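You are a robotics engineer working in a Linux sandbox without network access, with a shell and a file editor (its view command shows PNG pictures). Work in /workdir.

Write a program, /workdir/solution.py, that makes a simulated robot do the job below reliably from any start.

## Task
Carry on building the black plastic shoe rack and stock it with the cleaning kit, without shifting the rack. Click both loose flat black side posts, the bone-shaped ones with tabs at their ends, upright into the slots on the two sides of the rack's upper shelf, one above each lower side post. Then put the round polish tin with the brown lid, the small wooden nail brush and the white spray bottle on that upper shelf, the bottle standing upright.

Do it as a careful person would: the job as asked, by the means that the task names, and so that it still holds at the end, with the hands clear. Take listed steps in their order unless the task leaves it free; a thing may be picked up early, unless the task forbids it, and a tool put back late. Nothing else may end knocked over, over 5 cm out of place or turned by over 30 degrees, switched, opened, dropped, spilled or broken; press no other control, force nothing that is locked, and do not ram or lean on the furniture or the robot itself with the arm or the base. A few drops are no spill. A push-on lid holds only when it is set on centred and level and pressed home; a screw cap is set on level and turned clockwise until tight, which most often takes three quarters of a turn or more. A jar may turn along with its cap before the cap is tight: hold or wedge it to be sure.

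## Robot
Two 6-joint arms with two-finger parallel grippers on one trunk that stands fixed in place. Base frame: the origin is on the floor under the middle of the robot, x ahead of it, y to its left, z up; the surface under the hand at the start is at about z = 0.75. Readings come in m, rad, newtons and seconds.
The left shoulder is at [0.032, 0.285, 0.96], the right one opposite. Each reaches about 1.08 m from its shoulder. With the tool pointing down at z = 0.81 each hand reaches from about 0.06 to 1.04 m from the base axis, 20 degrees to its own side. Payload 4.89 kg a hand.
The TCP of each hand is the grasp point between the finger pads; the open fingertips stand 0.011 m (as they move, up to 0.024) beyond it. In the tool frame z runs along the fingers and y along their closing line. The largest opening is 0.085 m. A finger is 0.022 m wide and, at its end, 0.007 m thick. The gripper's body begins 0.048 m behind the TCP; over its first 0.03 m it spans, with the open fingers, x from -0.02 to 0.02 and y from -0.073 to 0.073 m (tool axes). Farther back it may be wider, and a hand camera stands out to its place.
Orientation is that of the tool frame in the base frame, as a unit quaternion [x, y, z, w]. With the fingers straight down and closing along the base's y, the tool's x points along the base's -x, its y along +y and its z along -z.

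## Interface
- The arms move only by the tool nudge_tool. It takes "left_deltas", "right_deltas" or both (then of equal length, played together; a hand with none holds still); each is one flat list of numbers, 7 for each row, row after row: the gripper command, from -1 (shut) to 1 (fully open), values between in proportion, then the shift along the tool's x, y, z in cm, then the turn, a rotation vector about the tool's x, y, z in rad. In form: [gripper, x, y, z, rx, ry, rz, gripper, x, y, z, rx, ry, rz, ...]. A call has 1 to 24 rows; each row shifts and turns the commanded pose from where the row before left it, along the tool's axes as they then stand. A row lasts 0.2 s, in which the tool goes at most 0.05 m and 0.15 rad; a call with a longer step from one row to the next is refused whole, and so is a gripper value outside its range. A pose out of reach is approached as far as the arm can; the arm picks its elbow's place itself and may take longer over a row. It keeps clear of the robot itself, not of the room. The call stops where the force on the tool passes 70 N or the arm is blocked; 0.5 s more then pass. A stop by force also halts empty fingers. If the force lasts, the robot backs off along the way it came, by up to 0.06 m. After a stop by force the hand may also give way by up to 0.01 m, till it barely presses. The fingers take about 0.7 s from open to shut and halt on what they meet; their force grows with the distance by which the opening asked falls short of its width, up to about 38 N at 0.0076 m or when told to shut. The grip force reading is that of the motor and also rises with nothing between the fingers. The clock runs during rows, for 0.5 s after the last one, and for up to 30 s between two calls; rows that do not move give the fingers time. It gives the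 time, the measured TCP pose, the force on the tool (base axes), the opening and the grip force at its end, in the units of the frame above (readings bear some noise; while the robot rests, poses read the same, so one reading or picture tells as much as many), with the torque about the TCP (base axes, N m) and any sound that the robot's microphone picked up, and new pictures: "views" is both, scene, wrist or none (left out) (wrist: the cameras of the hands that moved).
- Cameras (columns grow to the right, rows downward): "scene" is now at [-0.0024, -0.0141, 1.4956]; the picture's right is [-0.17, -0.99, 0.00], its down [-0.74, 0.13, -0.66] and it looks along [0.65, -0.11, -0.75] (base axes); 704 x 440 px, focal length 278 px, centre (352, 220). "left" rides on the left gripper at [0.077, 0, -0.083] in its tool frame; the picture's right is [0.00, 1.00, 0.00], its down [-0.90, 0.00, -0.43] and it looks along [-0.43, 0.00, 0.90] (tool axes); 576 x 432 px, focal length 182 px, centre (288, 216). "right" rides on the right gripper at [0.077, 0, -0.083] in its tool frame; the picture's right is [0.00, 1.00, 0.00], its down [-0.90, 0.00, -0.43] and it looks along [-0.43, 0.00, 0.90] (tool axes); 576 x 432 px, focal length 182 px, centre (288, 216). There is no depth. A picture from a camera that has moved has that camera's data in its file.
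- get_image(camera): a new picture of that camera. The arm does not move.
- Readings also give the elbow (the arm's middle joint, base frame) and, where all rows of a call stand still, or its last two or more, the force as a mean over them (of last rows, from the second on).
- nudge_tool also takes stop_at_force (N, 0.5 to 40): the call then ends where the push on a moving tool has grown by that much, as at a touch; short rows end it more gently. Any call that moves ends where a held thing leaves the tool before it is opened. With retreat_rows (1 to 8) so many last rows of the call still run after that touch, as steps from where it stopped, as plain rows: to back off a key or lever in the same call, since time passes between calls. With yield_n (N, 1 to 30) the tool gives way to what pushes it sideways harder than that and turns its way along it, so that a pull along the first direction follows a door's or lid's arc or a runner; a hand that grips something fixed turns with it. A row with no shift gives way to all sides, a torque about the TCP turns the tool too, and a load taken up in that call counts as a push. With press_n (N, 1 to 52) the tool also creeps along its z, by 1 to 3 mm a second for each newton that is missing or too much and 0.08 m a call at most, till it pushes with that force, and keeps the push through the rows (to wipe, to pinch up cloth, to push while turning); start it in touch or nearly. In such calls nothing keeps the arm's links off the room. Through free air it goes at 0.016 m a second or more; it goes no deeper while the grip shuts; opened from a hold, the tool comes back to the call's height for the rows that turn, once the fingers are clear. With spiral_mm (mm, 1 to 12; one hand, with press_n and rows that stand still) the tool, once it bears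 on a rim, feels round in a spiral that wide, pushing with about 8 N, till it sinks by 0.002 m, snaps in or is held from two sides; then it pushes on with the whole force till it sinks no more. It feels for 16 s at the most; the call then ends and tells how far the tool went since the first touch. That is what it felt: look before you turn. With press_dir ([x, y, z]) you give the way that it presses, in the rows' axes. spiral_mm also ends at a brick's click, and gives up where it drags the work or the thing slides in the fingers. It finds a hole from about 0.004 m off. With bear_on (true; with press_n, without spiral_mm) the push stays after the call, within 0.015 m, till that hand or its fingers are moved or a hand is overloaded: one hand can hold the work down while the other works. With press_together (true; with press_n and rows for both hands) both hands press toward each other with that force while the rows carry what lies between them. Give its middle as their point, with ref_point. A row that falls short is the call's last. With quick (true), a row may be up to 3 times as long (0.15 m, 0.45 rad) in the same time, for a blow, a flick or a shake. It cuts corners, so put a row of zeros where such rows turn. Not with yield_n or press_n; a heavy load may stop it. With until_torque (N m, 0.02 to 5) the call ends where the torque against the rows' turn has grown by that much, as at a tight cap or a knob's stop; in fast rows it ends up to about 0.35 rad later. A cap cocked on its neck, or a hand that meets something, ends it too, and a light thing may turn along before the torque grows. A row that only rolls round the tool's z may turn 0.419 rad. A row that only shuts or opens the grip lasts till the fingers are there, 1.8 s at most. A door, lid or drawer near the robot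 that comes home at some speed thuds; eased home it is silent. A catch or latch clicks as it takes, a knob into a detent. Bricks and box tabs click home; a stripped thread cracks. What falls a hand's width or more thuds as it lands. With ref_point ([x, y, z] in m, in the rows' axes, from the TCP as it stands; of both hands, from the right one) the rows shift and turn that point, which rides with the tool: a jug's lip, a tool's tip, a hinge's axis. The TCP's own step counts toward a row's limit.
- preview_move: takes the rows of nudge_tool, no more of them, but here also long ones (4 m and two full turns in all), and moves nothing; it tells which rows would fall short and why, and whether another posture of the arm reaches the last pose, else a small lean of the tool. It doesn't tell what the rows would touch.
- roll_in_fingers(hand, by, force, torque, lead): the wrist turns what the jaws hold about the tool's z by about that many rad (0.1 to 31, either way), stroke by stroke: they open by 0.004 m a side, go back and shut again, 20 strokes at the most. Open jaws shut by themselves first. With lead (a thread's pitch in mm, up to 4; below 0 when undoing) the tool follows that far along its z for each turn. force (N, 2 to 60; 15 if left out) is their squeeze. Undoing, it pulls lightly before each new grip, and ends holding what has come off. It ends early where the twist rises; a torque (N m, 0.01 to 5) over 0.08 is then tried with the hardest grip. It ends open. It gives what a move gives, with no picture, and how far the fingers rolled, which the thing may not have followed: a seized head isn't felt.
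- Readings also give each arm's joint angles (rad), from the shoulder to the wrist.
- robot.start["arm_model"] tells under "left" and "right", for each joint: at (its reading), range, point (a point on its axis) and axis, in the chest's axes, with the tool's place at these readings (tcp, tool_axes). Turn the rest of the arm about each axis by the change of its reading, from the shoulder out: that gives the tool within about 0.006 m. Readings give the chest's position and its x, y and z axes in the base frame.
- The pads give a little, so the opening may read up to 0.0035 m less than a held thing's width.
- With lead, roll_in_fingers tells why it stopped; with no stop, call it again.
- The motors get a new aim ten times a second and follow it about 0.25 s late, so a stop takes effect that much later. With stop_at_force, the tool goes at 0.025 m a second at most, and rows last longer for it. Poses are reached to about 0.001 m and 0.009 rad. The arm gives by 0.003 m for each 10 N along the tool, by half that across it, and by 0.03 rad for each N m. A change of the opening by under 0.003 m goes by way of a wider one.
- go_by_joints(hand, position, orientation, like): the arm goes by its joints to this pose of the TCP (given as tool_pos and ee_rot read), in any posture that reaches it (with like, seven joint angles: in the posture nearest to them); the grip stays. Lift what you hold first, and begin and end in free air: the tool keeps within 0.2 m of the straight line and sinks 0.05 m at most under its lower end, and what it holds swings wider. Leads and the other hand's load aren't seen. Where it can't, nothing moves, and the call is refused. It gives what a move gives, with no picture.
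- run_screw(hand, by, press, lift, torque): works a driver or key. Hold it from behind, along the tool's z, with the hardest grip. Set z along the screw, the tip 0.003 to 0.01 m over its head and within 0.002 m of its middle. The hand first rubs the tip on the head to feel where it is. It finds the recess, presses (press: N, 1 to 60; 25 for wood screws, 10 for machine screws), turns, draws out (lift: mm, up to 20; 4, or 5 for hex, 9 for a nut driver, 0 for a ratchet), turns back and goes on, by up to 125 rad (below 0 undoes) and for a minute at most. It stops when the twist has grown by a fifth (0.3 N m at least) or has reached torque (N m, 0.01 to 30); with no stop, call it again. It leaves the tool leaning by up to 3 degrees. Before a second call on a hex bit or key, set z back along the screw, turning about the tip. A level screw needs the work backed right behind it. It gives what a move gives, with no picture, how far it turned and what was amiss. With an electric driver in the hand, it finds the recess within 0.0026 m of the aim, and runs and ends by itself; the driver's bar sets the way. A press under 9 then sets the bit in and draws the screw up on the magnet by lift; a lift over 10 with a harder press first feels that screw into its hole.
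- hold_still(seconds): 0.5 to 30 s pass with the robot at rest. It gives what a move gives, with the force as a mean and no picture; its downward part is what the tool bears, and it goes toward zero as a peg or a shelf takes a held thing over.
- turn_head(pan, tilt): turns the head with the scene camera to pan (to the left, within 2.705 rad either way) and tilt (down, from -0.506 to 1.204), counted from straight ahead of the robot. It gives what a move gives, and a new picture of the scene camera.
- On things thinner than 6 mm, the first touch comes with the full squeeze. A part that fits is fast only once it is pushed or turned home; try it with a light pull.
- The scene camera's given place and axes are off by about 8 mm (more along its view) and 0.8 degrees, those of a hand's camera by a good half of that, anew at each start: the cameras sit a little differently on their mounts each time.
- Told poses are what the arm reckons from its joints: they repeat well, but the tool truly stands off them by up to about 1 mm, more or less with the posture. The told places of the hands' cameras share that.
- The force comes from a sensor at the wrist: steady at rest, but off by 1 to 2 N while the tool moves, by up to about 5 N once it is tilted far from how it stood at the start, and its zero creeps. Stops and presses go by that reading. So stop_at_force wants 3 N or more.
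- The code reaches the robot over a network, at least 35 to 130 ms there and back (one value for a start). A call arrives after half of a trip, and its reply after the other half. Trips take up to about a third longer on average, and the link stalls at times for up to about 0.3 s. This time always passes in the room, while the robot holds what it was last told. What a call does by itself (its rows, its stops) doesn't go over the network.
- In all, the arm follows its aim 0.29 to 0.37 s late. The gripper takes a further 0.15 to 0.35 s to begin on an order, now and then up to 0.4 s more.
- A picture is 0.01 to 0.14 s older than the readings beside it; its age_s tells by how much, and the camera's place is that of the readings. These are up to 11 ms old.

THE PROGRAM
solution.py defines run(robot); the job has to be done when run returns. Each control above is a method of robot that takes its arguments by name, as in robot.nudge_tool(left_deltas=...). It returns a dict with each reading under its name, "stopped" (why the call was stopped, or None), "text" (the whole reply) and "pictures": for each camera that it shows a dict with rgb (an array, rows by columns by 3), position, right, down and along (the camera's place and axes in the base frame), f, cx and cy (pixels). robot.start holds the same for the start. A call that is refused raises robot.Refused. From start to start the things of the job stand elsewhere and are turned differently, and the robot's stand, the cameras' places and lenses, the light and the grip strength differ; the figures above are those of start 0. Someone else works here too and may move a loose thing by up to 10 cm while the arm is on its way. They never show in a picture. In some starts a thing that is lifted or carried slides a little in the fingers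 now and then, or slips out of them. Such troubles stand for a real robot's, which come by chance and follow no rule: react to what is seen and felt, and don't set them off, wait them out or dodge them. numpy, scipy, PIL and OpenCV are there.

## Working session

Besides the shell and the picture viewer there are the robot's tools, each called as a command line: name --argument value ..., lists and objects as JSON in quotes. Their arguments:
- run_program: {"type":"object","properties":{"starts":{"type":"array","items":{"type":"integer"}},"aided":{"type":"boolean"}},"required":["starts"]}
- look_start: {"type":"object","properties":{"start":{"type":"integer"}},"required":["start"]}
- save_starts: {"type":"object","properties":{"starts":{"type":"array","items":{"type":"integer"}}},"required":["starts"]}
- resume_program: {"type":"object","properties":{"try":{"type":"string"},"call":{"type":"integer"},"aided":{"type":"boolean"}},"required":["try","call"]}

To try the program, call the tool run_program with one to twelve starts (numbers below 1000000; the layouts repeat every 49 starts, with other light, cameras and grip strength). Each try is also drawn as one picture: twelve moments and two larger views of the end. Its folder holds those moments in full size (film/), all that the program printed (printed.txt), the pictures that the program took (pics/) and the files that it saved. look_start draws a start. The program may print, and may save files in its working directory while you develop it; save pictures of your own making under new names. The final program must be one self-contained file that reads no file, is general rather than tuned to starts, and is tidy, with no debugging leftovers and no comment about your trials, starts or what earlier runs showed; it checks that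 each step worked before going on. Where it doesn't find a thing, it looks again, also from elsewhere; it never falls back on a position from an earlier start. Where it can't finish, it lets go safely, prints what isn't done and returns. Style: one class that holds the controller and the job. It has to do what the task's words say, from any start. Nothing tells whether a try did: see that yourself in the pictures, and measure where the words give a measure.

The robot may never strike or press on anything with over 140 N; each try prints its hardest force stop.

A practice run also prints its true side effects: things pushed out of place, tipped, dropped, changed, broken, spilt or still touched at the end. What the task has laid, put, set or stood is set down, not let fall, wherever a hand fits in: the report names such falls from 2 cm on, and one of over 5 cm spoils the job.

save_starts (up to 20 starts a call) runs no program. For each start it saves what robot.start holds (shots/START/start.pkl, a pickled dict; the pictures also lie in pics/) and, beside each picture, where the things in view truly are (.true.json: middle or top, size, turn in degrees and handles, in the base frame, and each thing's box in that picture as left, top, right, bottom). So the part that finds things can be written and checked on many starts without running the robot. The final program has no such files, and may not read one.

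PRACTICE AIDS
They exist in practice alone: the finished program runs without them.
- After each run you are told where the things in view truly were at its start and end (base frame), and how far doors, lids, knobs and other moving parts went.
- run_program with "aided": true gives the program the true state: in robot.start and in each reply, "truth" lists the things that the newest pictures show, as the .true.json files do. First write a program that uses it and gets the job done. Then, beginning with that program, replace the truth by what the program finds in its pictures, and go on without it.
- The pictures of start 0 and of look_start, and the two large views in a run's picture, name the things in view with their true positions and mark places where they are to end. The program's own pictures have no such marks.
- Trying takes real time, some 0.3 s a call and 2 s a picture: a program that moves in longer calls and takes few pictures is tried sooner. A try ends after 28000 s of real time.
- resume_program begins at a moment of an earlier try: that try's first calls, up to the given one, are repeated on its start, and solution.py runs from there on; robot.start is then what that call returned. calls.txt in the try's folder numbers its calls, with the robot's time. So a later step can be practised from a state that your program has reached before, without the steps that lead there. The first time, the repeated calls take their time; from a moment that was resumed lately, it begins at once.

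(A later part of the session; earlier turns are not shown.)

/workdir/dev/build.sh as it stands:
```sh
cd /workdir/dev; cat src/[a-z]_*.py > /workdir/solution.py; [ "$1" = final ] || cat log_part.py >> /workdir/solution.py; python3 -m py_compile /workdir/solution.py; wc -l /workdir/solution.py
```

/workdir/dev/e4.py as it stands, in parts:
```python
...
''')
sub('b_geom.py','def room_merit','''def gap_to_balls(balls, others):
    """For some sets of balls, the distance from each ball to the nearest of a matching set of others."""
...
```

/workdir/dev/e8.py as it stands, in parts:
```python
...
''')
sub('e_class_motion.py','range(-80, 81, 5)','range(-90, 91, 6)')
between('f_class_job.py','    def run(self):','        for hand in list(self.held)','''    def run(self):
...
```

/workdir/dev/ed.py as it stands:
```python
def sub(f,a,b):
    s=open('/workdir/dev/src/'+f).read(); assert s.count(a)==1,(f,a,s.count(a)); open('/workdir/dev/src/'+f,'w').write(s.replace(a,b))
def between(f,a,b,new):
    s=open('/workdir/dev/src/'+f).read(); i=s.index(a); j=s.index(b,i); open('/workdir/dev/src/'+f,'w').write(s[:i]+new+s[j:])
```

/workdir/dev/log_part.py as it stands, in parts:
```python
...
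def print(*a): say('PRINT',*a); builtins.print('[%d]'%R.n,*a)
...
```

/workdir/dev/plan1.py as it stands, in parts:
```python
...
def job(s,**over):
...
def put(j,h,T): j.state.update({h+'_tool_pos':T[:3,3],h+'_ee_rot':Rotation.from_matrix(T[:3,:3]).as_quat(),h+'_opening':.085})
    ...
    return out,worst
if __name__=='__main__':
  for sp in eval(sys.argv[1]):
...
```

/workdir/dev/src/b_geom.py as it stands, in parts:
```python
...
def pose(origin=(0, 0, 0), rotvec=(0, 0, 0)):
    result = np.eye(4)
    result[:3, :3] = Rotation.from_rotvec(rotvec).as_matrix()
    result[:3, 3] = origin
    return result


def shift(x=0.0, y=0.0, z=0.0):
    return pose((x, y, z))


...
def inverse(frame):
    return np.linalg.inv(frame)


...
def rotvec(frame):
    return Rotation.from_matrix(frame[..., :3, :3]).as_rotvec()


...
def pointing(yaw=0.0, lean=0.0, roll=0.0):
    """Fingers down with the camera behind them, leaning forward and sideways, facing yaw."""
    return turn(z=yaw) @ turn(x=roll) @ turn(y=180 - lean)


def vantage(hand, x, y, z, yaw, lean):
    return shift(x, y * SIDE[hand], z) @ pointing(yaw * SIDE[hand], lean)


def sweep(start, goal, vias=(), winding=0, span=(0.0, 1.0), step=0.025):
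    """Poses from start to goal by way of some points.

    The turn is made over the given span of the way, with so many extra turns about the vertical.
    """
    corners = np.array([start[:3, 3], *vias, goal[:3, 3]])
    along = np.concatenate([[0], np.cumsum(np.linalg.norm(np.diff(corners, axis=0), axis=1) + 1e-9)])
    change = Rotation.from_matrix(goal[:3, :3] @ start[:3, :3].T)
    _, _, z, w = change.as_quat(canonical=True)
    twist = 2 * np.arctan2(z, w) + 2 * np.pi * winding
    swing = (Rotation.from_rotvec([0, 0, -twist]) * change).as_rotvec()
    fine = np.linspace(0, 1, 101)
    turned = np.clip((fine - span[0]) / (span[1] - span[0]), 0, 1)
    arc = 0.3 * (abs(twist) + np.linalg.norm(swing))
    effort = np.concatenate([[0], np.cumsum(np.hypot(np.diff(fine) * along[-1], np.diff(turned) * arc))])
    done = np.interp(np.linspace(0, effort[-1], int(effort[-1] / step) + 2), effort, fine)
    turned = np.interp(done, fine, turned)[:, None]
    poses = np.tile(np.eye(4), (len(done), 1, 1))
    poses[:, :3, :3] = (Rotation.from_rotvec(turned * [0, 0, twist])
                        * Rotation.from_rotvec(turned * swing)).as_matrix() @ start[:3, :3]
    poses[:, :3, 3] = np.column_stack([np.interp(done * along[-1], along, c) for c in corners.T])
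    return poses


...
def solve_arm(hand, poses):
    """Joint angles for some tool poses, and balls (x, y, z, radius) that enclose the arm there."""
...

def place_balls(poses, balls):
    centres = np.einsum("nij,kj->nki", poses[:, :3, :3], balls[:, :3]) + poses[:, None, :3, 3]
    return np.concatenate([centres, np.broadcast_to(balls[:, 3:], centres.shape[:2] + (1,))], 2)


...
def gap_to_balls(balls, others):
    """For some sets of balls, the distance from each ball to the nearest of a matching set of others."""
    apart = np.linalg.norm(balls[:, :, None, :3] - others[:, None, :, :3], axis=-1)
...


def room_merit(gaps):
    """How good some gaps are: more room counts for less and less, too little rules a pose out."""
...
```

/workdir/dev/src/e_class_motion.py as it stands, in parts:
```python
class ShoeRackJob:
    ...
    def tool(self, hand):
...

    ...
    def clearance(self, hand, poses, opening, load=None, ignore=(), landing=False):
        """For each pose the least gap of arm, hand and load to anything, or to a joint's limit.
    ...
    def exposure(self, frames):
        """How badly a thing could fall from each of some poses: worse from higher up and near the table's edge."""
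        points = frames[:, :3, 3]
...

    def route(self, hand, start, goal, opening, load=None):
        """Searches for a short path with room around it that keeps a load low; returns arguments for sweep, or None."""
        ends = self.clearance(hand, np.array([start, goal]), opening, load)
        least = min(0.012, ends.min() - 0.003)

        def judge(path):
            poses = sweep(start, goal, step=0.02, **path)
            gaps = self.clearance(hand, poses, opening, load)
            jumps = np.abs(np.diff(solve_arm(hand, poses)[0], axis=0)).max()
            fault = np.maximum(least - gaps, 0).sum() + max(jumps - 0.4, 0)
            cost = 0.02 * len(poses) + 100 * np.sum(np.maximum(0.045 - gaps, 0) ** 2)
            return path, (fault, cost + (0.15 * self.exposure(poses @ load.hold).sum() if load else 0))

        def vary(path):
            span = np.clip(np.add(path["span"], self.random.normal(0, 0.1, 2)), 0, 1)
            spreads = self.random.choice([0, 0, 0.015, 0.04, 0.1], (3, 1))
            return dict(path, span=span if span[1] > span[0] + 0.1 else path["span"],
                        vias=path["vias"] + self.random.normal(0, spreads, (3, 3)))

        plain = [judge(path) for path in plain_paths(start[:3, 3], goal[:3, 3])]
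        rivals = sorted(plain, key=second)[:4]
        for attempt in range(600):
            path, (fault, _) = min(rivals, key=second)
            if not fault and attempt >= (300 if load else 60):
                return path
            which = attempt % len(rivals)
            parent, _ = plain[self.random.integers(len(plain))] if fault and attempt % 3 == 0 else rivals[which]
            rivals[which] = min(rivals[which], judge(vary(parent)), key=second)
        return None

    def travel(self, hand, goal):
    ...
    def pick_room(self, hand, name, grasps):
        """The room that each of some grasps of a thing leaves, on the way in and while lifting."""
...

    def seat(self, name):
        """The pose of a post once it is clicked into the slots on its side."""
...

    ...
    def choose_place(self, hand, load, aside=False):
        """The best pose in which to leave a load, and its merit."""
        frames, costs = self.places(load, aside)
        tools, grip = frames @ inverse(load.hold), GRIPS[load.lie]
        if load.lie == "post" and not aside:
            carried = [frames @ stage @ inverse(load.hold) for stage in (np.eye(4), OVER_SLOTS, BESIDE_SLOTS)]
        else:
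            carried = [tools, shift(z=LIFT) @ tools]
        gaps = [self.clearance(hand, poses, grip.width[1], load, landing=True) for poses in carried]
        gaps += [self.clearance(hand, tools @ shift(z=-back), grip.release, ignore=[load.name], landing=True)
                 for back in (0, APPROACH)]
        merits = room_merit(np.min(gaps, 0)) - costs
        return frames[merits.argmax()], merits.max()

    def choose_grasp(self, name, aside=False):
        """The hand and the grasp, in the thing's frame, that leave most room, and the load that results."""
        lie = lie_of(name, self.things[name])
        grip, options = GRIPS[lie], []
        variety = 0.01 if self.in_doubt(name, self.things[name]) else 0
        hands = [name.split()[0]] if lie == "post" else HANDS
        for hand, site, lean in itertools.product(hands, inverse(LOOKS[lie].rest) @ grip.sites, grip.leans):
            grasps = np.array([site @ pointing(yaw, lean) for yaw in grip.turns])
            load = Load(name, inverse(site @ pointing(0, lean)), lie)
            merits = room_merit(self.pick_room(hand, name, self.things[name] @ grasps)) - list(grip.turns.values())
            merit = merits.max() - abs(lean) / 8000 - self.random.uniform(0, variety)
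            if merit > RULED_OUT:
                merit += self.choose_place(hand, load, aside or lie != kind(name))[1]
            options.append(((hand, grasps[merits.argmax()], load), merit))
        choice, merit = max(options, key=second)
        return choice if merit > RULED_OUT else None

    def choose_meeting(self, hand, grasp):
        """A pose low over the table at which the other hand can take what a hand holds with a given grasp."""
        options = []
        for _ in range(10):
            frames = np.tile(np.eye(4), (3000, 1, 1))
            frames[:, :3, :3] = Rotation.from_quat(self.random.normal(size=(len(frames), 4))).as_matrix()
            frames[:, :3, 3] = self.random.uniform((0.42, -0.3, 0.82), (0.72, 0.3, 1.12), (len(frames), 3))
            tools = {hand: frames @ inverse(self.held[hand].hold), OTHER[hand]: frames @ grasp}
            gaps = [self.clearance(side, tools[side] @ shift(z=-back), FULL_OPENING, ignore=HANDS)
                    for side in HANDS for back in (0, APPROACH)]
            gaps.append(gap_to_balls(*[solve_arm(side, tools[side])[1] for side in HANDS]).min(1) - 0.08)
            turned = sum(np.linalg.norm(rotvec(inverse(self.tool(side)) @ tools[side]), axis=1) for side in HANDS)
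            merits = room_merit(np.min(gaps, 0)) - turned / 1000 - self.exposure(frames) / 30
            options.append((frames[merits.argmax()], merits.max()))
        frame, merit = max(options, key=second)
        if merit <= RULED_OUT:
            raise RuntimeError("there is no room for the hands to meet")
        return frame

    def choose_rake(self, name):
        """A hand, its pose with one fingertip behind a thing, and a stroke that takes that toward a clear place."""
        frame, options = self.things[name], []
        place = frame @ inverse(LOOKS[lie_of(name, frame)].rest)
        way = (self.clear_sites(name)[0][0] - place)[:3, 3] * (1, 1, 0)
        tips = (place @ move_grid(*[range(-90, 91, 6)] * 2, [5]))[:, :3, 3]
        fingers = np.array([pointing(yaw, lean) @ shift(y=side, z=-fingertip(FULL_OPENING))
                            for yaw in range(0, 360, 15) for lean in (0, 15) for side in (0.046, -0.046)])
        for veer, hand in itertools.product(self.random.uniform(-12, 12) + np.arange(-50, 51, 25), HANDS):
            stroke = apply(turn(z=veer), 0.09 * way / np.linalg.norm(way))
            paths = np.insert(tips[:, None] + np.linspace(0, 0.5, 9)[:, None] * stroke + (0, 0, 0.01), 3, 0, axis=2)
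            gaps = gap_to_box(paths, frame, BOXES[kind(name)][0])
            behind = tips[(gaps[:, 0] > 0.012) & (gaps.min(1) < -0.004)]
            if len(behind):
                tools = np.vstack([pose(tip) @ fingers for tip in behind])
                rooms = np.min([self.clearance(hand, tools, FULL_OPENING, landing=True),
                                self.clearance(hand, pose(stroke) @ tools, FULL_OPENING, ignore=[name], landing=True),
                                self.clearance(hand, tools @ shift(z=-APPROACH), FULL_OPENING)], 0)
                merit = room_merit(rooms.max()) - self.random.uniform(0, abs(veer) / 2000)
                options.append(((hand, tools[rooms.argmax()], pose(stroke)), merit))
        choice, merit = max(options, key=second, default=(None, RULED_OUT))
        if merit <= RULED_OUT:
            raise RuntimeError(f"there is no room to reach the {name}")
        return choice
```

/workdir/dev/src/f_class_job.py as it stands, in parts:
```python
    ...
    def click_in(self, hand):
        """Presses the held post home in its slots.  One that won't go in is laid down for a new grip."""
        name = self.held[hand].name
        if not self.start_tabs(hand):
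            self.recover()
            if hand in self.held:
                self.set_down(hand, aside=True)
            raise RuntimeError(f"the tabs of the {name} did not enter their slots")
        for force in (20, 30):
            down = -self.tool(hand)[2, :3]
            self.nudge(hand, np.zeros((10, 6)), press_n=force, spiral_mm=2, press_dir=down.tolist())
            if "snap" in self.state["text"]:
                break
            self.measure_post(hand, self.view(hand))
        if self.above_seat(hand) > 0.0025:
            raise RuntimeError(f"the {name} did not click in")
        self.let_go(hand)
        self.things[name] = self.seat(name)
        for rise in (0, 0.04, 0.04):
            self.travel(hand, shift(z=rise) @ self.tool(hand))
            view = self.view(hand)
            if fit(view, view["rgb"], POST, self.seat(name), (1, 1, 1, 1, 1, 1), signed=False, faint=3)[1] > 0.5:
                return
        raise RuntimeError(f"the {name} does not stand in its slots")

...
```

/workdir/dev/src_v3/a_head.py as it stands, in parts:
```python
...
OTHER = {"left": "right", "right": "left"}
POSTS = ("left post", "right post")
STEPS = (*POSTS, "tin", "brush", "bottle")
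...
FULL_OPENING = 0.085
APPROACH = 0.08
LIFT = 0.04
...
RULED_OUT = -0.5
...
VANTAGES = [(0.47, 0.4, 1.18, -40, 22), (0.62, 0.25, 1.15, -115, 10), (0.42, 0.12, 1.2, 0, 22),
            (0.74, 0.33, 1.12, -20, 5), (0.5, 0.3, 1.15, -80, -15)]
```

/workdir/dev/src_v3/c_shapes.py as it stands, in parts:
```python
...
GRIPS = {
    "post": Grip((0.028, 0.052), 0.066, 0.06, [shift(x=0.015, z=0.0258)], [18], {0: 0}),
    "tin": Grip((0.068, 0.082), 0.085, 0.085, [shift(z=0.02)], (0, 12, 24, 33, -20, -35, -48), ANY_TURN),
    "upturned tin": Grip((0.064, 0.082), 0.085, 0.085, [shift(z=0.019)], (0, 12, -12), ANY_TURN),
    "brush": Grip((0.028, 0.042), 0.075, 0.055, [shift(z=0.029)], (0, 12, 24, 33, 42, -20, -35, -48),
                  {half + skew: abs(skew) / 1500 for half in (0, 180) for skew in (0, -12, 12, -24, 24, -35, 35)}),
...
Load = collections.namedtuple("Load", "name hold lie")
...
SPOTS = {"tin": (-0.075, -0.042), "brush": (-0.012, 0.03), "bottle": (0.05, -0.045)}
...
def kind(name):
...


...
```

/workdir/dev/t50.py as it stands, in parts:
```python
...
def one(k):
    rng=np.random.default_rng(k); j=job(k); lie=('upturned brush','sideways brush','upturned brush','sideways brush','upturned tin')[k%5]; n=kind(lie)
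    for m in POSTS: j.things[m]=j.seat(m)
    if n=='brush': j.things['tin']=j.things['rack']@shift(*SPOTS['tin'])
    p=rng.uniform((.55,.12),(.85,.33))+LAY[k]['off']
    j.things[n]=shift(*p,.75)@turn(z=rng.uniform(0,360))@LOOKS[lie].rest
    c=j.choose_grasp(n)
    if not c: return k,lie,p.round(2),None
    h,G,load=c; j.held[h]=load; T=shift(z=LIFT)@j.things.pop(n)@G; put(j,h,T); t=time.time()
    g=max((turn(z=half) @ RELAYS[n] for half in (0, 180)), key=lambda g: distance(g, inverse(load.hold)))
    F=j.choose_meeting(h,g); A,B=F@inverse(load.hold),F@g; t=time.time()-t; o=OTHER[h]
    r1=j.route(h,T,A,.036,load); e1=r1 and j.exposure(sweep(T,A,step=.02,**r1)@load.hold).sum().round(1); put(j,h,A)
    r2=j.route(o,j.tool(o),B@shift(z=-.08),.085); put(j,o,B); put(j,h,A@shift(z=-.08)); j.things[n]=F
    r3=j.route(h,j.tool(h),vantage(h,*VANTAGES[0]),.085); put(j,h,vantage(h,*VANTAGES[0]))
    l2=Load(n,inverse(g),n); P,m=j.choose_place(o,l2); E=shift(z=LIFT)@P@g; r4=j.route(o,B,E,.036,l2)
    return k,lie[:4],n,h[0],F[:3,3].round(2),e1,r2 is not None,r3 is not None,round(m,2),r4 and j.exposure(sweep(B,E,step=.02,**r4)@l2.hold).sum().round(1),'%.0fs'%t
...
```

```bash
cd /workdir/dev; cat > /tmp/e.py <<'E'
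import sys; sys.path.insert(0,'/workdir/dev')
from ed import *
between('e_class_motion.py','    def choose_meeting(self, hand, grasp):','    def choose_rake(self, name):','''    def choose_meeting(self, hand, grasp):
        """A pose near by and low over the table at which the other hand can take what a hand holds with some grasp."""
        hold = self.held[hand].hold
        trials = self.random.uniform((0.42, -0.3, 0.82, -2.5, -2.5, -2.5), (0.72, 0.3, 1.12, 2.5, 2.5, 2.5), (4000, 6))
        for spread in np.linspace(1, 0.2, 8):
            frames = np.array([pose(trial[:3], trial[3:]) for trial in trials])
            tools = {hand: frames @ inverse(hold), OTHER[hand]: frames @ grasp}
            gaps = [self.clearance(side, tools[side] @ shift(z=-back), FULL_OPENING, ignore=HANDS)
                    for side in HANDS for back in (0, APPROACH)]
            gaps.append(gap_to_balls(*[solve_arm(side, tools[side])[1] for side in HANDS]).min(1) - 0.08)
            move = inverse(self.tool(hand)) @ tools[hand]
            effort = np.linalg.norm(move[:, :3, 3], axis=1) + 0.1 * np.linalg.norm(rotvec(move), axis=1)
            merits = room_merit(np.min(gaps, 0)) - (effort + self.exposure(frames)) / 40
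            best = trials[np.argsort(-merits)[:200]]
            jitter = self.random.normal(0, spread * np.repeat((0.05, 0.3), 3), (10 * len(best), 6))
            trials = np.vstack([best, np.repeat(best, 10, 0) + jitter])
        if merits.max() <= RULED_OUT:
            raise RuntimeError("there is no room for the hands to meet")
        return frames[merits.argmax()]

''')
E
python3 /tmp/e.py; export OMP_NUM_THREADS=1 OPENBLAS_NUM_THREADS=1; time timeout 570 python3 t50.py
```

```text
0 uptu brush l [0.67 0.07 1.08] 8.2 True True -0.01 8.9 3s
1 side brush l [0.67 0.24 0.86] 1.8 True True -0.01 12.1 3s
2 uptu brush l [0.57 0.14 1.01] 4.1 True True -0.01 10.1 3s
3 side brush l [0.58 0.23 0.84] 0.5 True True -0.01 5.0 3s
4 uptu tin l [0.6  0.06 1.02] 3.8 True True -0.0 4.8 3s
5 uptu brush l [0.59 0.16 1.  ] 5.3 True True -0.01 9.0 3s
6 side brush l [0.6  0.16 0.82] 2.2 True True -0.01 13.1 3s
7 uptu brush l [0.59 0.2  1.01] 5.9 True True -0.01 14.1 3s
8 side brush l [0.61 0.16 0.83] 2.6 True True -0.01 11.2 3s
9 uptu tin l [0.65 0.17 1.04] 19.9 True True -0.0 21.1 3s
10 uptu brush l [0.66 0.1  1.  ] 3.8 True True -0.01 8.7 3s
11 side brush l [0.45 0.16 0.84] 0.9 True True -0.01 9.5 3s
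12 uptu brush l [0.58 0.25 1.02] 7.7 True True -0.01 15.9 3s
13 side brush l [0.69 0.22 0.83] 1.2 True True -0.01 8.3 3s
14 uptu tin l [0.68 0.1  1.02] 26.5 True True -0.0 23.8 3s
15 uptu brush l [0.72 0.21 1.05] 32.6 True True -0.01 21.4 3s
16 side brush l [0.67 0.21 0.83] 1.0 True True -0.01 13.7 3s
17 uptu brush l [0.72 0.18 1.04] 29.8 True True -0.01 21.6 3s
18 side brush l [0.59 0.26 0.85] 2.6 True True -0.01 8.2 3s
19 uptu tin l [0.72 0.2  1.04] 4.9 True True -0.0 11.3 3s
real	1m21.058s
user	2m37.987s
sys	0m0.914s
```

```bash
cd /workdir/dev; cat > /tmp/e.py <<'E'
import sys; sys.path.insert(0,'/workdir/dev')
from ed import *
sub('e_class_motion.py','''            gaps.append(gap_to_balls(*[solve_arm(side, tools[side])[1] for side in HANDS]).min(1) - 0.08)
            move = inverse(self.tool(hand)) @ tools[hand]
            effort = np.linalg.norm(move[:, :3, 3], axis=1) + 0.1 * np.linalg.norm(rotvec(move), axis=1)
            merits = room_merit(np.min(gaps, 0)) - (effort + self.exposure(frames)) / 40
''','''            joints, arms = zip(*[solve_arm(side, tools[side]) for side in HANDS])
            gaps.append(gap_to_balls(*arms).min(1) - 0.08)
            effort = np.linalg.norm(np.subtract(joints, now), axis=2).sum(0)
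            merits = room_merit(np.min(gaps, 0)) - effort / 200 - self.exposure(frames) / 40
''')
sub('e_class_motion.py','''        hold = self.held[hand].hold
        trials =''','''        hold, now = self.held[hand].hold, [solve_arm(side, self.tool(side)[None])[0] for side in HANDS]
        trials =''')
E
python3 /tmp/e.py; export OMP_NUM_THREADS=1 OPENBLAS_NUM_THREADS=1; time timeout 570 python3 t50.py
```

```text
0 uptu brush l [ 0.58 -0.34  1.08] 12.1 True True -0.01 31.2 3s
1 side brush l [0.65 0.08 0.93] 2.2 True True -0.01 4.5 3s
2 uptu brush l [ 0.6  -0.28  1.08] 11.9 True True -0.01 21.7 3s
3 side brush l [0.52 0.1  0.84] 1.2 True True -0.01 4.2 3s
4 uptu tin l [ 0.6  -0.33  1.07] 14.5 True True -0.0 19.7 3s
5 uptu brush l [ 0.5  -0.32  1.02] 14.6 True True -0.01 15.1 3s
6 side brush l [ 0.49 -0.18  0.85] 11.8 True True -0.01 24.0 3s
7 uptu brush l [ 0.62 -0.34  1.08] 14.5 True True -0.01 26.3 3s
8 side brush l [ 0.45 -0.17  0.84] 6.5 True True -0.01 23.9 3s
9 uptu tin l [ 0.6  -0.27  1.05] 14.1 True True -0.0 8.0 3s
10 uptu brush l [ 0.6  -0.31  1.  ] 14.5 True True -0.01 14.8 3s
11 side brush l [0.42 0.15 0.85] 1.7 True True -0.01 8.4 3s
12 uptu brush l [ 0.6  -0.17  1.05] 7.3 True True -0.01 26.0 3s
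13 side brush l [0.64 0.18 0.84] 1.2 True True -0.01 7.4 3s
14 uptu tin l [ 0.62 -0.34  1.09] 13.6 True True -0.0 10.7 3s
15 uptu brush l [ 0.64 -0.26  1.02] 14.8 True True -0.01 23.2 3s
16 side brush l [ 0.6  -0.06  0.83] 1.0 True True -0.01 5.0 3s
17 uptu brush l [ 0.56 -0.37  1.02] 12.8 True True -0.01 12.7 3s
18 side brush l [ 0.44 -0.02  0.82] 1.6 True True -0.01 3.9 3s
19 uptu tin l [ 0.63 -0.3   1.03] 5.5 True True -0.0 11.5 3s
real	1m25.302s
user	2m43.811s
sys	0m0.882s
```

```bash
cd /workdir/dev; cat > /tmp/e.py <<'E'
import sys; sys.path.insert(0,'/workdir/dev')
from ed import *
sub('e_class_motion.py','''        hold, now = self.held[hand].hold, [solve_arm(side, self.tool(side)[None])[0] for side in HANDS]
''','''        hold, now = self.held[hand].hold, solve_arm(hand, self.tool(hand)[None])[0]
''')
sub('e_class_motion.py','''            joints, arms = zip(*[solve_arm(side, tools[side]) for side in HANDS])
''','''            joints, arms = zip(*[solve_arm(side, poses) for side, poses in tools.items()])
''')
sub('e_class_motion.py','''            effort = np.linalg.norm(np.subtract(joints, now), axis=2).sum(0)
''','''            effort = np.linalg.norm(joints[0] - now, axis=1) + 3 * np.abs(frames[:, 1, 3] - self.things["rack"][1, 3])
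''')
E
python3 /tmp/e.py; export OMP_NUM_THREADS=1 OPENBLAS_NUM_THREADS=1; time timeout 570 python3 t50.py
```

```text
0 uptu brush l [ 0.64 -0.25  1.09] 8.7 True True -0.01 67.2 3s
1 side brush l [ 0.47 -0.1   0.84] 11.6 True True -0.01 21.5 3s
2 uptu brush l [ 0.63 -0.09  1.1 ] 6.7 True True -0.01 29.9 3s
3 side brush l [ 0.59 -0.09  0.9 ] 1.6 True True -0.01 4.4 3s
4 uptu tin l [ 0.68 -0.24  1.11] 10.1 True True -0.0 30.3 3s
5 uptu brush l [ 0.7  -0.13  1.17] 11.3 True True -0.01 46.8 3s
6 side brush l [ 0.45 -0.12  0.84] 14.0 True True -0.01 21.7 3s
7 uptu brush l [ 0.71 -0.21  1.07] 9.3 True True -0.01 46.2 3s
8 side brush l [ 0.44 -0.19  0.84] 4.2 True True -0.01 22.7 3s
9 uptu tin l [ 0.68 -0.18  1.13] 12.5 True True -0.0 14.8 3s
10 uptu brush l [ 0.74 -0.18  1.1 ] 13.8 True True -0.01 25.7 3s
11 side brush l [0.39 0.07 0.83] 1.0 True True -0.01 9.3 3s
12 uptu brush l [ 0.59 -0.15  1.07] 6.8 True True -0.01 32.4 3s
13 side brush l [ 0.47 -0.1   0.83] 7.2 True True -0.01 4.3 3s
14 uptu tin l [ 0.64 -0.2   1.1 ] 13.3 True True -0.0 11.9 3s
15 uptu brush l [ 0.68 -0.24  1.07] 11.1 True True -0.01 75.6 3s
16 side brush l [ 0.59 -0.19  0.86] 1.4 True True -0.01 7.9 3s
17 uptu brush l [ 0.68 -0.23  1.11] 10.1 True True -0.01 14.0 3s
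18 side brush l [ 0.61 -0.27  0.85] 3.6 True True -0.01 19.5 3s
19 uptu tin l [ 0.66 -0.13  1.08] 5.0 True True -0.0 17.7 3s
real	1m27.992s
user	2m52.452s
sys	0m0.760s
```

```bash
cd /workdir/dev; cat > /tmp/e.py <<'E'
import sys; sys.path.insert(0,'/workdir/dev')
from ed import *
sub('e_class_motion.py','''        hold, now = self.held[hand].hold, solve_arm(hand, self.tool(hand)[None])[0]
''','''        hold = self.held[hand].hold
''')
sub('e_class_motion.py','''            joints, arms = zip(*[solve_arm(side, poses) for side, poses in tools.items()])
            gaps.append(gap_to_balls(*arms).min(1) - 0.08)
            effort = np.linalg.norm(joints[0] - now, axis=1) + 3 * np.abs(frames[:, 1, 3] - self.things["rack"][1, 3])
            merits = room_merit(np.min(gaps, 0)) - effort / 200 - self.exposure(frames) / 40
''','''            gaps.append(gap_to_balls(*[solve_arm(side, tools[side])[1] for side in HANDS]).min(1) - 0.08)
            merits = room_merit(np.min(gaps, 0)) - self.effort(hand, tools[hand]) - self.exposure(frames) / 40
''')
sub('e_class_motion.py','''    def route(self, hand, start, goal''','''    def effort(self, hand, poses):
        """A cost for how far a hand and its arm's joints would have to go to each of some poses."""
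        now = self.tool(hand)[None]
        joints = np.linalg.norm(solve_arm(hand, poses)[0] - solve_arm(hand, now)[0], axis=1)
        return joints / 400 + np.linalg.norm((poses - now)[:, :3, 3], axis=1) / 40

    def route(self, hand, start, goal''')
sub('e_class_motion.py','''        merits = room_merit(np.min(gaps, 0)) - costs
''','''        merits = room_merit(np.min(gaps, 0)) - costs - (self.effort(hand, tools) if hand in self.held else 0)
''')
E
python3 /tmp/e.py; sed -i 's/l2=Load(n,inverse(g),n); /l2=Load(n,inverse(g),n); j.held={o:l2}; /' t50.py; export OMP_NUM_THREADS=1 OPENBLAS_NUM_THREADS=1; time timeout 570 python3 t50.py
```

```text
0 uptu brush l [0.56 0.07 1.  ] 12.1 True True -0.03 8.5 3s
1 side brush l [0.65 0.24 0.87] 1.8 True True -0.02 10.5 3s
2 uptu brush l [0.59 0.14 1.  ] 4.2 True True -0.03 10.1 3s
3 side brush l [0.61 0.26 0.84] 0.8 True True -0.03 8.1 3s
4 uptu tin l [0.57 0.11 1.02] 5.0 True True -0.02 16.0 3s
5 uptu brush l [0.58 0.16 1.01] 5.2 True True -0.03 8.4 3s
6 side brush l [0.65 0.24 0.86] 3.7 True True -0.02 7.9 3s
7 uptu brush l [0.61 0.11 1.  ] 7.7 True True -0.03 10.3 3s
8 side brush l [0.58 0.23 0.86] 3.3 True True -0.02 8.2 3s
9 uptu tin l [0.65 0.16 1.02] 5.1 True True -0.02 7.1 3s
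10 uptu brush l [0.66 0.12 1.02] 4.2 True True -0.03 9.0 3s
11 side brush l [0.46 0.17 0.82] 0.8 True True -0.03 10.2 3s
12 uptu brush l [0.6  0.24 1.04] 7.9 True True -0.03 13.8 3s
13 side brush l [0.71 0.21 0.83] 1.2 True True -0.03 7.5 3s
14 uptu tin l [0.69 0.13 1.05] 9.6 True True -0.02 7.4 3s
15 uptu brush l [0.68 0.18 1.04] 44.1 True True -0.03 14.6 3s
16 side brush l [0.68 0.2  0.84] 1.1 True True -0.03 8.2 3s
17 uptu brush l [ 0.74 -0.21  1.1 ] 10.5 True True -0.03 24.9 3s
18 side brush l [0.59 0.25 0.84] 2.0 True True -0.02 7.7 3s
19 uptu tin l [0.68 0.22 1.06] 7.3 True True -0.02 8.6 3s
real	1m31.062s
user	2m58.030s
sys	0m0.911s
```

```bash
cd /workdir/dev; cat > /tmp/e.py <<'E'
import sys; sys.path.insert(0,'/workdir/dev')
from ed import *
sub('e_class_motion.py','''        rivals = sorted(plain, key=second)[:4]
        for attempt in range(600):
            path, (fault, _) = min(rivals, key=second)
            if not fault and attempt >= (300 if load else 60):
                return path
''','''        rivals, patience = sorted(plain, key=second)[:4], 300 if load else 60
        for attempt in range(900):
            path, (fault, _) = min(rivals, key=second)
            patience -= not fault
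            if not patience:
                break
''')
sub('e_class_motion.py','''            rivals[which] = min(rivals[which], judge(vary(parent)), key=second)
        return None
''','''            rivals[which] = min(rivals[which], judge(vary(parent)), key=second)
        return None if fault else path
''')
E
python3 /tmp/e.py; cat > t51.py <<'E'
import sys
from plan1 import *
def one(s):
    j=job(s); out=[]
    for n in STEPS:
        c=None if n in POSTS else j.choose_grasp(n)
        if c is None:
            if n not in POSTS: print('none',s,n)
            j.things[n]=j.seat(n) if n in POSTS else j.things['rack']@shift(*SPOTS[n]); continue
        h,G,load=c; g=j.pick_room(h,n,(j.things[n]@G)[None])[0]; A=shift(z=LIFT)@j.things.pop(n)@G; put(j,h,A); j.held[h]=load; F,m=j.choose_place(h,load)
        B=shift(z=LIFT)@F@inverse(load.hold); w=GRIPS[load.lie].width[1]; p=j.route(h,A,B,w,load)
        c=j.clearance(h,(F@inverse(load.hold))[None],GRIPS[n].release,load,landing=True)[0]; q=inverse(j.things['rack'])@F
        Q=p and sweep(A,B,step=.02,**p)
        out.append((n,[np.nan]*7 if p is None else [len(Q),j.exposure(Q@load.hold).sum(),(Q@load.hold)[:,2,3].max()-.75,1e3*j.clearance(h,Q[2:-2],w,load).min(),1e3*g,1e3*c,1e3*np.linalg.norm(q[:2,3]-SPOTS[n])]))
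        j.things[n]=F; j.held={}; put(j,h,vantage(h,*VANTAGES[0]))
    return out
if __name__=='__main__':
    from multiprocessing import Pool
    with Pool(2) as p: R=sum(p.map(one,range(49),1),[])
    for k in ('tin','brush','bottle'):
        a=np.array([r for n,r in R if n==k])
        print(k,'none',np.isnan(a[:,0]).sum(),'n,expo,top,pathgap,pick,place,off: mean',np.nanmean(a,0).round(2),'min',np.nanmin(a,0).round(1),'max',np.nanmax(a,0).round(1))
E
export OMP_NUM_THREADS=1 OPENBLAS_NUM_THREADS=1; time timeout 570 python3 t51.py
```

```text
none 48 brush
tin none 0 n,expo,top,pathgap,pick,place,off: mean [46.45  6.33  0.32 29.73 37.4  33.97  0.  ] min [39.   4.9  0.2 14.6 23.4 21.5  0. ] max [65.  10.5  0.4 45.2 39.  34.7  0. ]
brush none 1 n,expo,top,pathgap,pick,place,off: mean [46.06  8.65  0.35 23.73 39.4  17.02  2.87] min [31.   4.4  0.2 11.4 16.8 11.4  0. ] max [87.  30.3  0.4 37.5 44.8 19.  15. ]
bottle none 0 n,expo,top,pathgap,pick,place,off: mean [ 38.98   3.64   0.25  32.85 121.5   26.18   4.59] min [25.   2.1  0.2 24.2 48.8 21.3  0. ] max [ 77.    7.3   0.3  42.  179.4  35.3  15. ]
real	4m14.656s
user	8m2.780s
sys	0m17.783s
```

```bash
cd /workdir/dev; cat > /tmp/e.py <<'E'
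import sys; sys.path.insert(0,'/workdir/dev')
from ed import *
between('e_class_motion.py','    def effort(self, hand, poses):','    def route(self, hand, start, goal','')
sub('b_geom.py','''def place_balls(poses, balls):''','''def effort(hand, start, poses):
    """A cost for how far a hand and its arm's joints have to go from one pose to each of some others."""
    joints = np.linalg.norm(solve_arm(hand, poses)[0] - solve_arm(hand, start[None])[0], axis=1)
    return joints / 400 + np.linalg.norm((poses - start)[:, :3, 3], axis=1) / 40


def place_balls(poses, balls):''')
sub('b_geom.py','''    effort = np.concatenate([[0], np.cumsum(np.hypot(np.diff(fine) * along[-1], np.diff(turned) * arc))])
    done = np.interp(np.linspace(0, effort[-1], int(effort[-1] / step) + 2), effort, fine)
''','''    covered = np.concatenate([[0], np.cumsum(np.hypot(np.diff(fine) * along[-1], np.diff(turned) * arc))])
    done = np.interp(np.linspace(0, covered[-1], int(covered[-1] / step) + 2), covered, fine)
''')
sub('e_class_motion.py','''            merits = room_merit(np.min(gaps, 0)) - self.effort(hand, tools[hand]) - self.exposure(frames) / 40
''','''            costs = effort(hand, self.tool(hand), tools[hand]) + self.exposure(frames) / 40
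            merits = room_merit(np.min(gaps, 0)) - costs
''')
sub('e_class_motion.py','''        merits = room_merit(np.min(gaps, 0)) - costs - (self.effort(hand, tools) if hand in self.held else 0)
''','''        if hand in self.held:
            costs = costs + effort(hand, self.tool(hand), tools)
        merits = room_merit(np.min(gaps, 0)) - costs
''')
between('e_class_motion.py','''            grasps = np.array([site @ pointing(yaw, lean)''','''        choice, merit = max(options, key=second)
        return choice if''','''            grasps = np.array([site @ pointing(yaw, lean) for yaw in grip.turns])
            tools, load = self.things[name] @ grasps, Load(name, inverse(site @ pointing(0, lean)), lie)
            merits = room_merit(self.pick_room(hand, name, tools)) - list(grip.turns.values()) - abs(lean) / 8000
            if merits.max() > RULED_OUT:
                place, merit = self.choose_place(hand, load, aside or lie != kind(name))
                merits += merit - effort(hand, place @ inverse(load.hold), tools) - self.random.uniform(0, variety)
            options.append(((hand, grasps[merits.argmax()], load), merits.max()))
''')
E
python3 /tmp/e.py; export OMP_NUM_THREADS=1 OPENBLAS_NUM_THREADS=1; time timeout 570 python3 t51.py
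```

```text
none 48 brush
tin none 0 n,expo,top,pathgap,pick,place,off: mean [40.78  5.82  0.3  35.55 37.12 34.15  0.31] min [34.   3.7  0.2 17.4 18.8 27.9  0. ] max [61.   9.6  0.4 45.3 39.  34.7 15. ]
brush none 0 n,expo,top,pathgap,pick,place,off: mean [42.08  7.45  0.34 24.06 38.64 17.27  4.5 ] min [27.   3.5  0.2  7.5 16.8 11.4  0. ] max [73.  16.4  0.4 38.6 44.8 23.8 21.2]
bottle none 0 n,expo,top,pathgap,pick,place,off: mean [ 32.55   3.02   0.25  34.47 102.92  28.54   5.31] min [24.   2.1  0.2 24.5 45.9 21.3  0. ] max [ 58.    5.5   0.3  42.7 146.2  35.3  35. ]
real	3m54.330s
user	7m23.214s
sys	0m17.836s
```

```bash
cd /workdir/dev; sh build.sh; awk 'length>120{print FILENAME": "FNR": "length}' src/*.py
```

```text
1356 /workdir/solution.py
```

run_program --starts '[90,91,92,94,95,96,98,99,100,101,102,133]'

```text
start 90: the program ran to its end; ended at 263 s after 107 calls; force stops 0; side effects: none; picture: runs/027_start90/film.png
truly, at the start (base frame, m): middle rack shelf middle [0.892, -0.077, 0.906], turned -88.0 degrees; brown shoe polish tin middle [0.72, 0.37, 0.76], turned -90.0 degrees; middle rack shelf top [0.892, -0.077, 0.915], turned -88.0 degrees; nail brush middle [1.044, 0.206, 0.767], turned 146.0 degrees; shoe cleaner spray bottle middle [0.677, -0.164, 0.872], turned -119.0 degrees; spray trigger middle [0.69, -0.14, 0.948], turned to -0.0 degrees (shut 0.0, open 20.0); loose side post middle [0.539, 0.243, 0.754], turned -80.0 degrees
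truly, at the end (base frame, m): middle rack shelf middle [0.892, -0.077, 0.906], turned -88.0 degrees; brown shoe polish tin middle [0.816, -0.106, 0.925], turned -149.0 degrees; middle rack shelf top [0.892, -0.077, 0.915], turned -88.0 degrees; nail brush middle [0.883, -0.048, 0.932], turned 167.0 degrees; shoe cleaner spray bottle middle [0.949, -0.132, 1.037], turned -163.0 degrees
truly, parts that move: spray trigger turns from 0 (shut) to 20 (open) degrees: -0 at the start, -0 to -0 on the way, -0 at the end
[107] both posts are clicked in and the kit is on the shelf

start 91: the program ran to its end; ended at 270 s after 104 calls; force stops 0; side effects: none; picture: runs/027_start91/film.png
truly, at the start (base frame, m): middle rack shelf middle [0.792, -0.127, 0.906], turned -88.0 degrees; brown shoe polish tin middle [0.62, 0.32, 0.76], turned -90.0 degrees; middle rack shelf top [0.792, -0.127, 0.915], turned -88.0 degrees; nail brush middle [0.711, 0.37, 0.767], turned -116.0 degrees; shoe cleaner spray bottle middle [0.568, -0.144, 0.872], turned 27.0 degrees; spray trigger middle [0.545, -0.156, 0.948], turned to -0.0 degrees (shut 0.0, open 20.0)
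truly, at the end (base frame, m): middle rack shelf middle [0.792, -0.127, 0.906], turned -88.0 degrees; brown shoe polish tin middle [0.719, -0.171, 0.925], turned -164.0 degrees; middle rack shelf top [0.792, -0.127, 0.915], turned -88.0 degrees; nail brush middle [0.779, -0.098, 0.932], turned -178.0 degrees; shoe cleaner spray bottle middle [0.832, -0.174, 1.037], turned 17.0 degrees; loose side post middle [0.742, -0.25, 0.98], turned -88.0 degrees; spray trigger middle [0.807, -0.181, 1.113], turned to -0.0 degrees (shut 0.0, open 20.0); brown polish lid middle [0.719, -0.171, 0.934], turned -164.0 degrees
truly, parts that move: spray trigger turns from 0 (shut) to 20 (open) degrees: -0 at the start, -0 to -0 on the way, -0 at the end
[104] both posts are clicked in and the kit is on the shelf

start 92: the program ran to its end; ended at 255 s after 105 calls; force stops 0; side effects: none; picture: runs/027_start92/film.png
truly, at the start (base frame, m): middle rack shelf middle [0.842, -0.077, 0.906], turned -88.0 degrees; brown shoe polish tin middle [0.67, 0.37, 0.76], turned -90.0 degrees; middle rack shelf top [0.842, -0.077, 0.915], turned -88.0 degrees; nail brush middle [0.849, 0.148, 0.767], turned 168.0 degrees; shoe cleaner spray bottle middle [0.39, -0.058, 0.872], turned 3.0 degrees; spray trigger middle [0.363, -0.059, 0.948], turned to -0.0 degrees (shut 0.0, open 20.0)
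truly, at the end (base frame, m): middle rack shelf middle [0.842, -0.077, 0.906], turned -88.0 degrees; brown shoe polish tin middle [0.768, -0.123, 0.925], turned -135.0 degrees; middle rack shelf top [0.842, -0.077, 0.915], turned -88.0 degrees; nail brush middle [0.828, -0.05, 0.932], turned -178.0 degrees; shoe cleaner spray bottle middle [0.886, -0.121, 1.037], turned 17.0 degrees; loose side post middle [0.791, -0.2, 0.98], turned -88.0 degrees
truly, parts that move: spray trigger turns from 0 (shut) to 20 (open) degrees: -0 at the start, -0 to -0 on the way, -0 at the end
[105] both posts are clicked in and the kit is on the shelf

start 94: the program ran to its end; ended at 256 s after 106 calls; force stops 0; side effects: none; picture: runs/027_start94/film.png
truly, at the start (base frame, m): middle rack shelf middle [0.842, -0.077, 0.906], turned -88.0 degrees; brown shoe polish tin middle [0.67, 0.37, 0.76], turned -90.0 degrees; middle rack shelf top [0.842, -0.077, 0.915], turned -88.0 degrees; nail brush middle [0.678, 0.19, 0.767], turned -180.0 degrees; shoe cleaner spray bottle middle [0.397, -0.209, 0.872], turned -170.0 degrees; spray trigger middle [0.423, -0.204, 0.948], turned to -0.0 degrees (shut 0.0, open 20.0)
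truly, at the end (base frame, m): middle rack shelf middle [0.842, -0.077, 0.906], turned -88.0 degrees; brown shoe polish tin middle [0.768, -0.121, 0.925], turned -134.0 degrees; middle rack shelf top [0.842, -0.077, 0.915], turned -88.0 degrees; nail brush middle [0.828, -0.047, 0.932], turned -178.0 degrees; shoe cleaner spray bottle middle [0.902, -0.119, 1.037], turned -163.0 degrees; loose side post middle [0.792, -0.2, 0.98], turned -87.0 degrees
truly, parts that move: spray trigger turns from 0 (shut) to 20 (open) degrees: -0 at the start, -0 to -0 on the way, -0 at the end
[106] both posts are clicked in and the kit is on the shelf

start 95: the program ran to its end; ended at 263 s after 105 calls; force stops 0; side effects: none; picture: runs/027_start95/film.png
truly, at the start (base frame, m): middle rack shelf middle [0.842, -0.027, 0.906], turned -88.0 degrees; brown shoe polish tin middle [0.67, 0.42, 0.76], turned -90.0 degrees; middle rack shelf top [0.842, -0.027, 0.915], turned -88.0 degrees; nail brush middle [0.869, 0.419, 0.767], turned 23.0 degrees; shoe cleaner spray bottle middle [0.587, 0.119, 0.872], turned 12.0 degrees; spray trigger middle [0.561, 0.114, 0.948], turned to -0.0 degrees (shut 0.0, open 20.0)
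truly, at the end (base frame, m): middle rack shelf middle [0.842, -0.029, 0.906], turned -88.0 degrees; brown shoe polish tin middle [0.77, -0.073, 0.925], turned -146.0 degrees; middle rack shelf top [0.842, -0.029, 0.915], turned -88.0 degrees; nail brush middle [0.845, 0.0, 0.932], turned -13.0 degrees; shoe cleaner spray bottle middle [0.887, -0.088, 1.037], turned 2.0 degrees
truly, parts that move: spray trigger turns from 0 (shut) to 20 (open) degrees: -0 at the start, -0 to -0 on the way, -0 at the end
[105] both posts are clicked in and the kit is on the shelf

start 96: the program ran to its end; ended at 270 s after 107 calls; force stops 0; side effects: none; picture: runs/027_start96/film.png
truly, at the start (base frame, m): middle rack shelf middle [0.892, -0.077, 0.906], turned -88.0 degrees; brown shoe polish tin middle [0.72, 0.37, 0.76], turned -90.0 degrees; middle rack shelf top [0.892, -0.077, 0.915], turned -88.0 degrees; nail brush middle [0.991, 0.123, 0.767], turned 128.0 degrees; shoe cleaner spray bottle middle [0.511, 0.049, 0.872], turned -96.0 degrees; spray trigger middle [0.513, 0.076, 0.948], turned to -0.0 degrees (shut 0.0, open 20.0)
truly, at the end (base frame, m): middle rack shelf middle [0.892, -0.077, 0.906], turned -88.0 degrees; brown shoe polish tin middle [0.818, -0.121, 0.925], turned 136.0 degrees; middle rack shelf top [0.892, -0.077, 0.915], turned -88.0 degrees; nail brush middle [0.878, -0.049, 0.932], turned -178.0 degrees; shoe cleaner spray bottle middle [0.953, -0.117, 1.037], turned -163.0 degrees
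truly, parts that move: spray trigger turns from 0 (shut) to 20 (open) degrees: -0 at the start, -0 to -0 on the way, -0 at the end
[107] both posts are clicked in and the kit is on the shelf

start 98: the program ran to its end; ended at 302 s after 128 calls; force stops 0; side effects: none; picture: runs/027_start98/film.png
truly, at the start (base frame, m): middle rack shelf middle [0.842, -0.127, 0.906], turned -88.0 degrees; brown shoe polish tin middle [0.67, 0.32, 0.76], turned -90.0 degrees; middle rack shelf top [0.842, -0.127, 0.915], turned -88.0 degrees; nail brush middle [0.958, 0.113, 0.767], turned -87.0 degrees; shoe cleaner spray bottle middle [0.496, -0.115, 0.872], turned 30.0 degrees; spray trigger middle [0.473, -0.129, 0.948], turned to -0.0 degrees (shut 0.0, open 20.0)
truly, at the end (base frame, m): middle rack shelf middle [0.841, -0.127, 0.906], turned -88.0 degrees; brown shoe polish tin middle [0.768, -0.17, 0.925], turned -134.0 degrees; middle rack shelf top [0.841, -0.127, 0.915], turned -88.0 degrees; nail brush middle [0.845, -0.096, 0.932], turned -13.0 degrees; shoe cleaner spray bottle middle [0.885, -0.188, 1.037], turned 16.0 degrees; loose side post middle [0.791, -0.25, 0.98], turned -88.0 degrees; spray trigger middle [0.86, -0.195, 1.113], turned to -0.0 degrees (shut 0.0, open 20.0); brown polish lid middle [0.768, -0.17, 0.934], turned -134.0 degrees
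truly, parts that move: spray trigger turns from 0 (shut) to 20 (open) degrees: -0 at the start, -0 to -0 on the way, -0 at the end
[88] the brush has fallen over
[128] both posts are clicked in and the kit is on the shelf

start 99: the program ran to its end; ended at 260 s after 105 calls; force stops 0; side effects: none; picture: runs/027_start99/film.png
truly, at the start (base frame, m): middle rack shelf middle [0.842, -0.077, 0.906], turned -88.0 degrees; brown shoe polish tin middle [0.67, 0.37, 0.76], turned -90.0 degrees; middle rack shelf top [0.842, -0.077, 0.915], turned -88.0 degrees; nail brush middle [0.93, 0.25, 0.767], turned -147.0 degrees; shoe cleaner spray bottle middle [0.483, 0.018, 0.872], turned 45.0 degrees; spray trigger middle [0.464, -0.001, 0.948], turned to -0.0 degrees (shut 0.0, open 20.0); loose side post middle [0.487, -0.315, 0.754], turned 110.0 degrees; lower side post middle [0.791, -0.2, 0.832], turned -88.0 degrees
truly, at the end (base frame, m): middle rack shelf middle [0.841, -0.076, 0.906], turned -88.0 degrees; brown shoe polish tin middle [0.77, -0.12, 0.925], turned -146.0 degrees; middle rack shelf top [0.841, -0.076, 0.915], turned -88.0 degrees; nail brush middle [0.83, -0.046, 0.932], turned -178.0 degrees; shoe cleaner spray bottle middle [0.889, -0.12, 1.037], turned 17.0 degrees; loose side post middle [0.791, -0.199, 0.98], turned -87.0 degrees
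truly, parts that move: spray trigger turns from 0 (shut) to 20 (open) degrees: -0 at the start, -0 to -0 on the way, -0 at the end
[105] both posts are clicked in and the kit is on the shelf

start 100: the program ran to its end; ended at 345 s after 135 calls; force stops 0; side effects: none; picture: runs/027_start100/film.png
truly, at the start (base frame, m): middle rack shelf middle [0.842, -0.077, 0.906], turned -88.0 degrees; brown shoe polish tin middle [0.67, 0.37, 0.76], turned -90.0 degrees; middle rack shelf top [0.842, -0.077, 0.915], turned -88.0 degrees; nail brush middle [0.806, 0.195, 0.767], turned 144.0 degrees; shoe cleaner spray bottle middle [0.571, -0.092, 0.872], turned 27.0 degrees; spray trigger middle [0.548, -0.104, 0.948], turned to -0.0 degrees (shut 0.0, open 20.0); loose side post middle [0.489, 0.243, 0.754], turned -80.0 degrees
truly, at the end (base frame, m): middle rack shelf middle [0.842, -0.077, 0.906], turned -88.0 degrees; brown shoe polish tin middle [0.768, -0.122, 0.925], turned -150.0 degrees; middle rack shelf top [0.842, -0.077, 0.915], turned -88.0 degrees; nail brush middle [0.829, -0.03, 0.932], turned -74.0 degrees; shoe cleaner spray bottle middle [0.886, -0.124, 1.037], turned 32.0 degrees; loose side post middle [0.792, -0.199, 0.98], turned -88.0 degrees
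truly, parts that move: spray trigger turns from 0 (shut) to 20 (open) degrees: -0 at the start, -0 to -0 on the way, -0 at the end
[79] the brush slipped out of the fingers
[135] both posts are clicked in and the kit is on the shelf

start 101: the program ran to its end; ended at 464 s after 184 calls; force stops 0; side effects: none; picture: runs/027_start101/film.png
truly, at the start (base frame, m): middle rack shelf middle [0.842, -0.077, 0.906], turned -88.0 degrees; brown shoe polish tin middle [0.67, 0.37, 0.76], turned -90.0 degrees; middle rack shelf top [0.842, -0.077, 0.915], turned -88.0 degrees; nail brush middle [0.971, 0.129, 0.767], turned -70.0 degrees; shoe cleaner spray bottle middle [0.391, -0.203, 0.872], turned -6.0 degrees; spray trigger middle [0.364, -0.2, 0.948], turned to -0.0 degrees (shut 0.0, open 20.0); lower side post middle [0.791, -0.2, 0.832], turned -88.0 degrees; loose side post middle [0.487, -0.315, 0.754], turned 110.0 degrees; loose side post middle [0.489, 0.243, 0.754], turned -80.0 degrees
truly, at the end (base frame, m): middle rack shelf middle [0.841, -0.077, 0.906], turned -88.0 degrees; brown shoe polish tin middle [0.768, -0.123, 0.925], turned -109.0 degrees; middle rack shelf top [0.841, -0.077, 0.915], turned -88.0 degrees; nail brush middle [0.828, -0.032, 0.932], turned 107.0 degrees; shoe cleaner spray bottle middle [0.885, -0.124, 1.037], turned 32.0 degrees; loose side post middle [0.792, -0.2, 0.98], turned -88.0 degrees
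truly, parts that move: spray trigger turns from 0 (shut) to 20 (open) degrees: -0 at the start, -0 to -0 on the way, -0 at the end
[64] the tin slipped out of the fingers
[93] the brush slipped out of the fingers
[107] the brush slipped out of the fingers
[150] the bottle slipped out of the fingers
[163] the bottle slipped out of the fingers
[184] both posts are clicked in and the kit is on the shelf

start 102: the program ran to its end; ended at 264 s after 107 calls; force stops 0; side effects: none; picture: runs/027_start102/film.png
truly, at the start (base frame, m): middle rack shelf middle [0.842, -0.127, 0.906], turned -88.0 degrees; brown shoe polish tin middle [0.67, 0.32, 0.76], turned -90.0 degrees; middle rack shelf top [0.842, -0.127, 0.915], turned -88.0 degrees; nail brush middle [0.842, 0.313, 0.767], turned 33.0 degrees; shoe cleaner spray bottle middle [0.58, -0.182, 0.872], turned -37.0 degrees; spray trigger middle [0.559, -0.166, 0.948], turned to -0.0 degrees (shut 0.0, open 20.0)
truly, at the end (base frame, m): middle rack shelf middle [0.842, -0.126, 0.906], turned -88.0 degrees; brown shoe polish tin middle [0.769, -0.171, 0.925], turned -149.0 degrees; middle rack shelf top [0.842, -0.126, 0.915], turned -88.0 degrees; nail brush middle [0.831, -0.096, 0.932], turned -13.0 degrees; shoe cleaner spray bottle middle [0.89, -0.17, 1.037], turned 17.0 degrees; loose side post middle [0.791, -0.249, 0.98], turned -88.0 degrees; brown polish lid middle [0.769, -0.171, 0.934], turned -149.0 degrees
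truly, parts that move: spray trigger turns from 0 (shut) to 20 (open) degrees: -0 at the start, -0 to -0 on the way, -0 at the end
[107] both posts are clicked in and the kit is on the shelf

start 133: the program ran to its end; ended at 264 s after 105 calls; force stops 0; side effects: none; picture: runs/027_start133/film.png
truly, at the start (base frame, m): middle rack shelf middle [0.792, -0.077, 0.906], turned -88.0 degrees; brown shoe polish tin middle [0.62, 0.37, 0.76], turned -90.0 degrees; middle rack shelf top [0.792, -0.077, 0.915], turned -88.0 degrees; nail brush middle [0.808, 0.26, 0.767], turned 28.0 degrees; shoe cleaner spray bottle middle [0.36, -0.075, 0.872], turned -106.0 degrees; spray trigger middle [0.367, -0.049, 0.948], turned to -0.0 degrees (shut 0.0, open 20.0); lower side post middle [0.741, -0.2, 0.832], turned -88.0 degrees; loose side post middle [0.437, -0.315, 0.754], turned 110.0 degrees
truly, at the end (base frame, m): middle rack shelf middle [0.791, -0.077, 0.906], turned -88.0 degrees; brown shoe polish tin middle [0.717, -0.122, 0.925], turned -133.0 degrees; middle rack shelf top [0.791, -0.077, 0.915], turned -88.0 degrees; nail brush middle [0.778, -0.048, 0.932], turned 2.0 degrees; shoe cleaner spray bottle middle [0.854, -0.117, 1.037], turned -163.0 degrees; loose side post middle [0.741, -0.2, 0.98], turned -88.0 degrees; brown polish lid middle [0.717, -0.122, 0.934], turned -133.0 degrees
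truly, parts that move: spray trigger turns from 0 (shut) to 20 (open) degrees: -0 at the start, -0 to -0 on the way, -0 at the end
[105] both posts are clicked in and the kit is on the shelf
```

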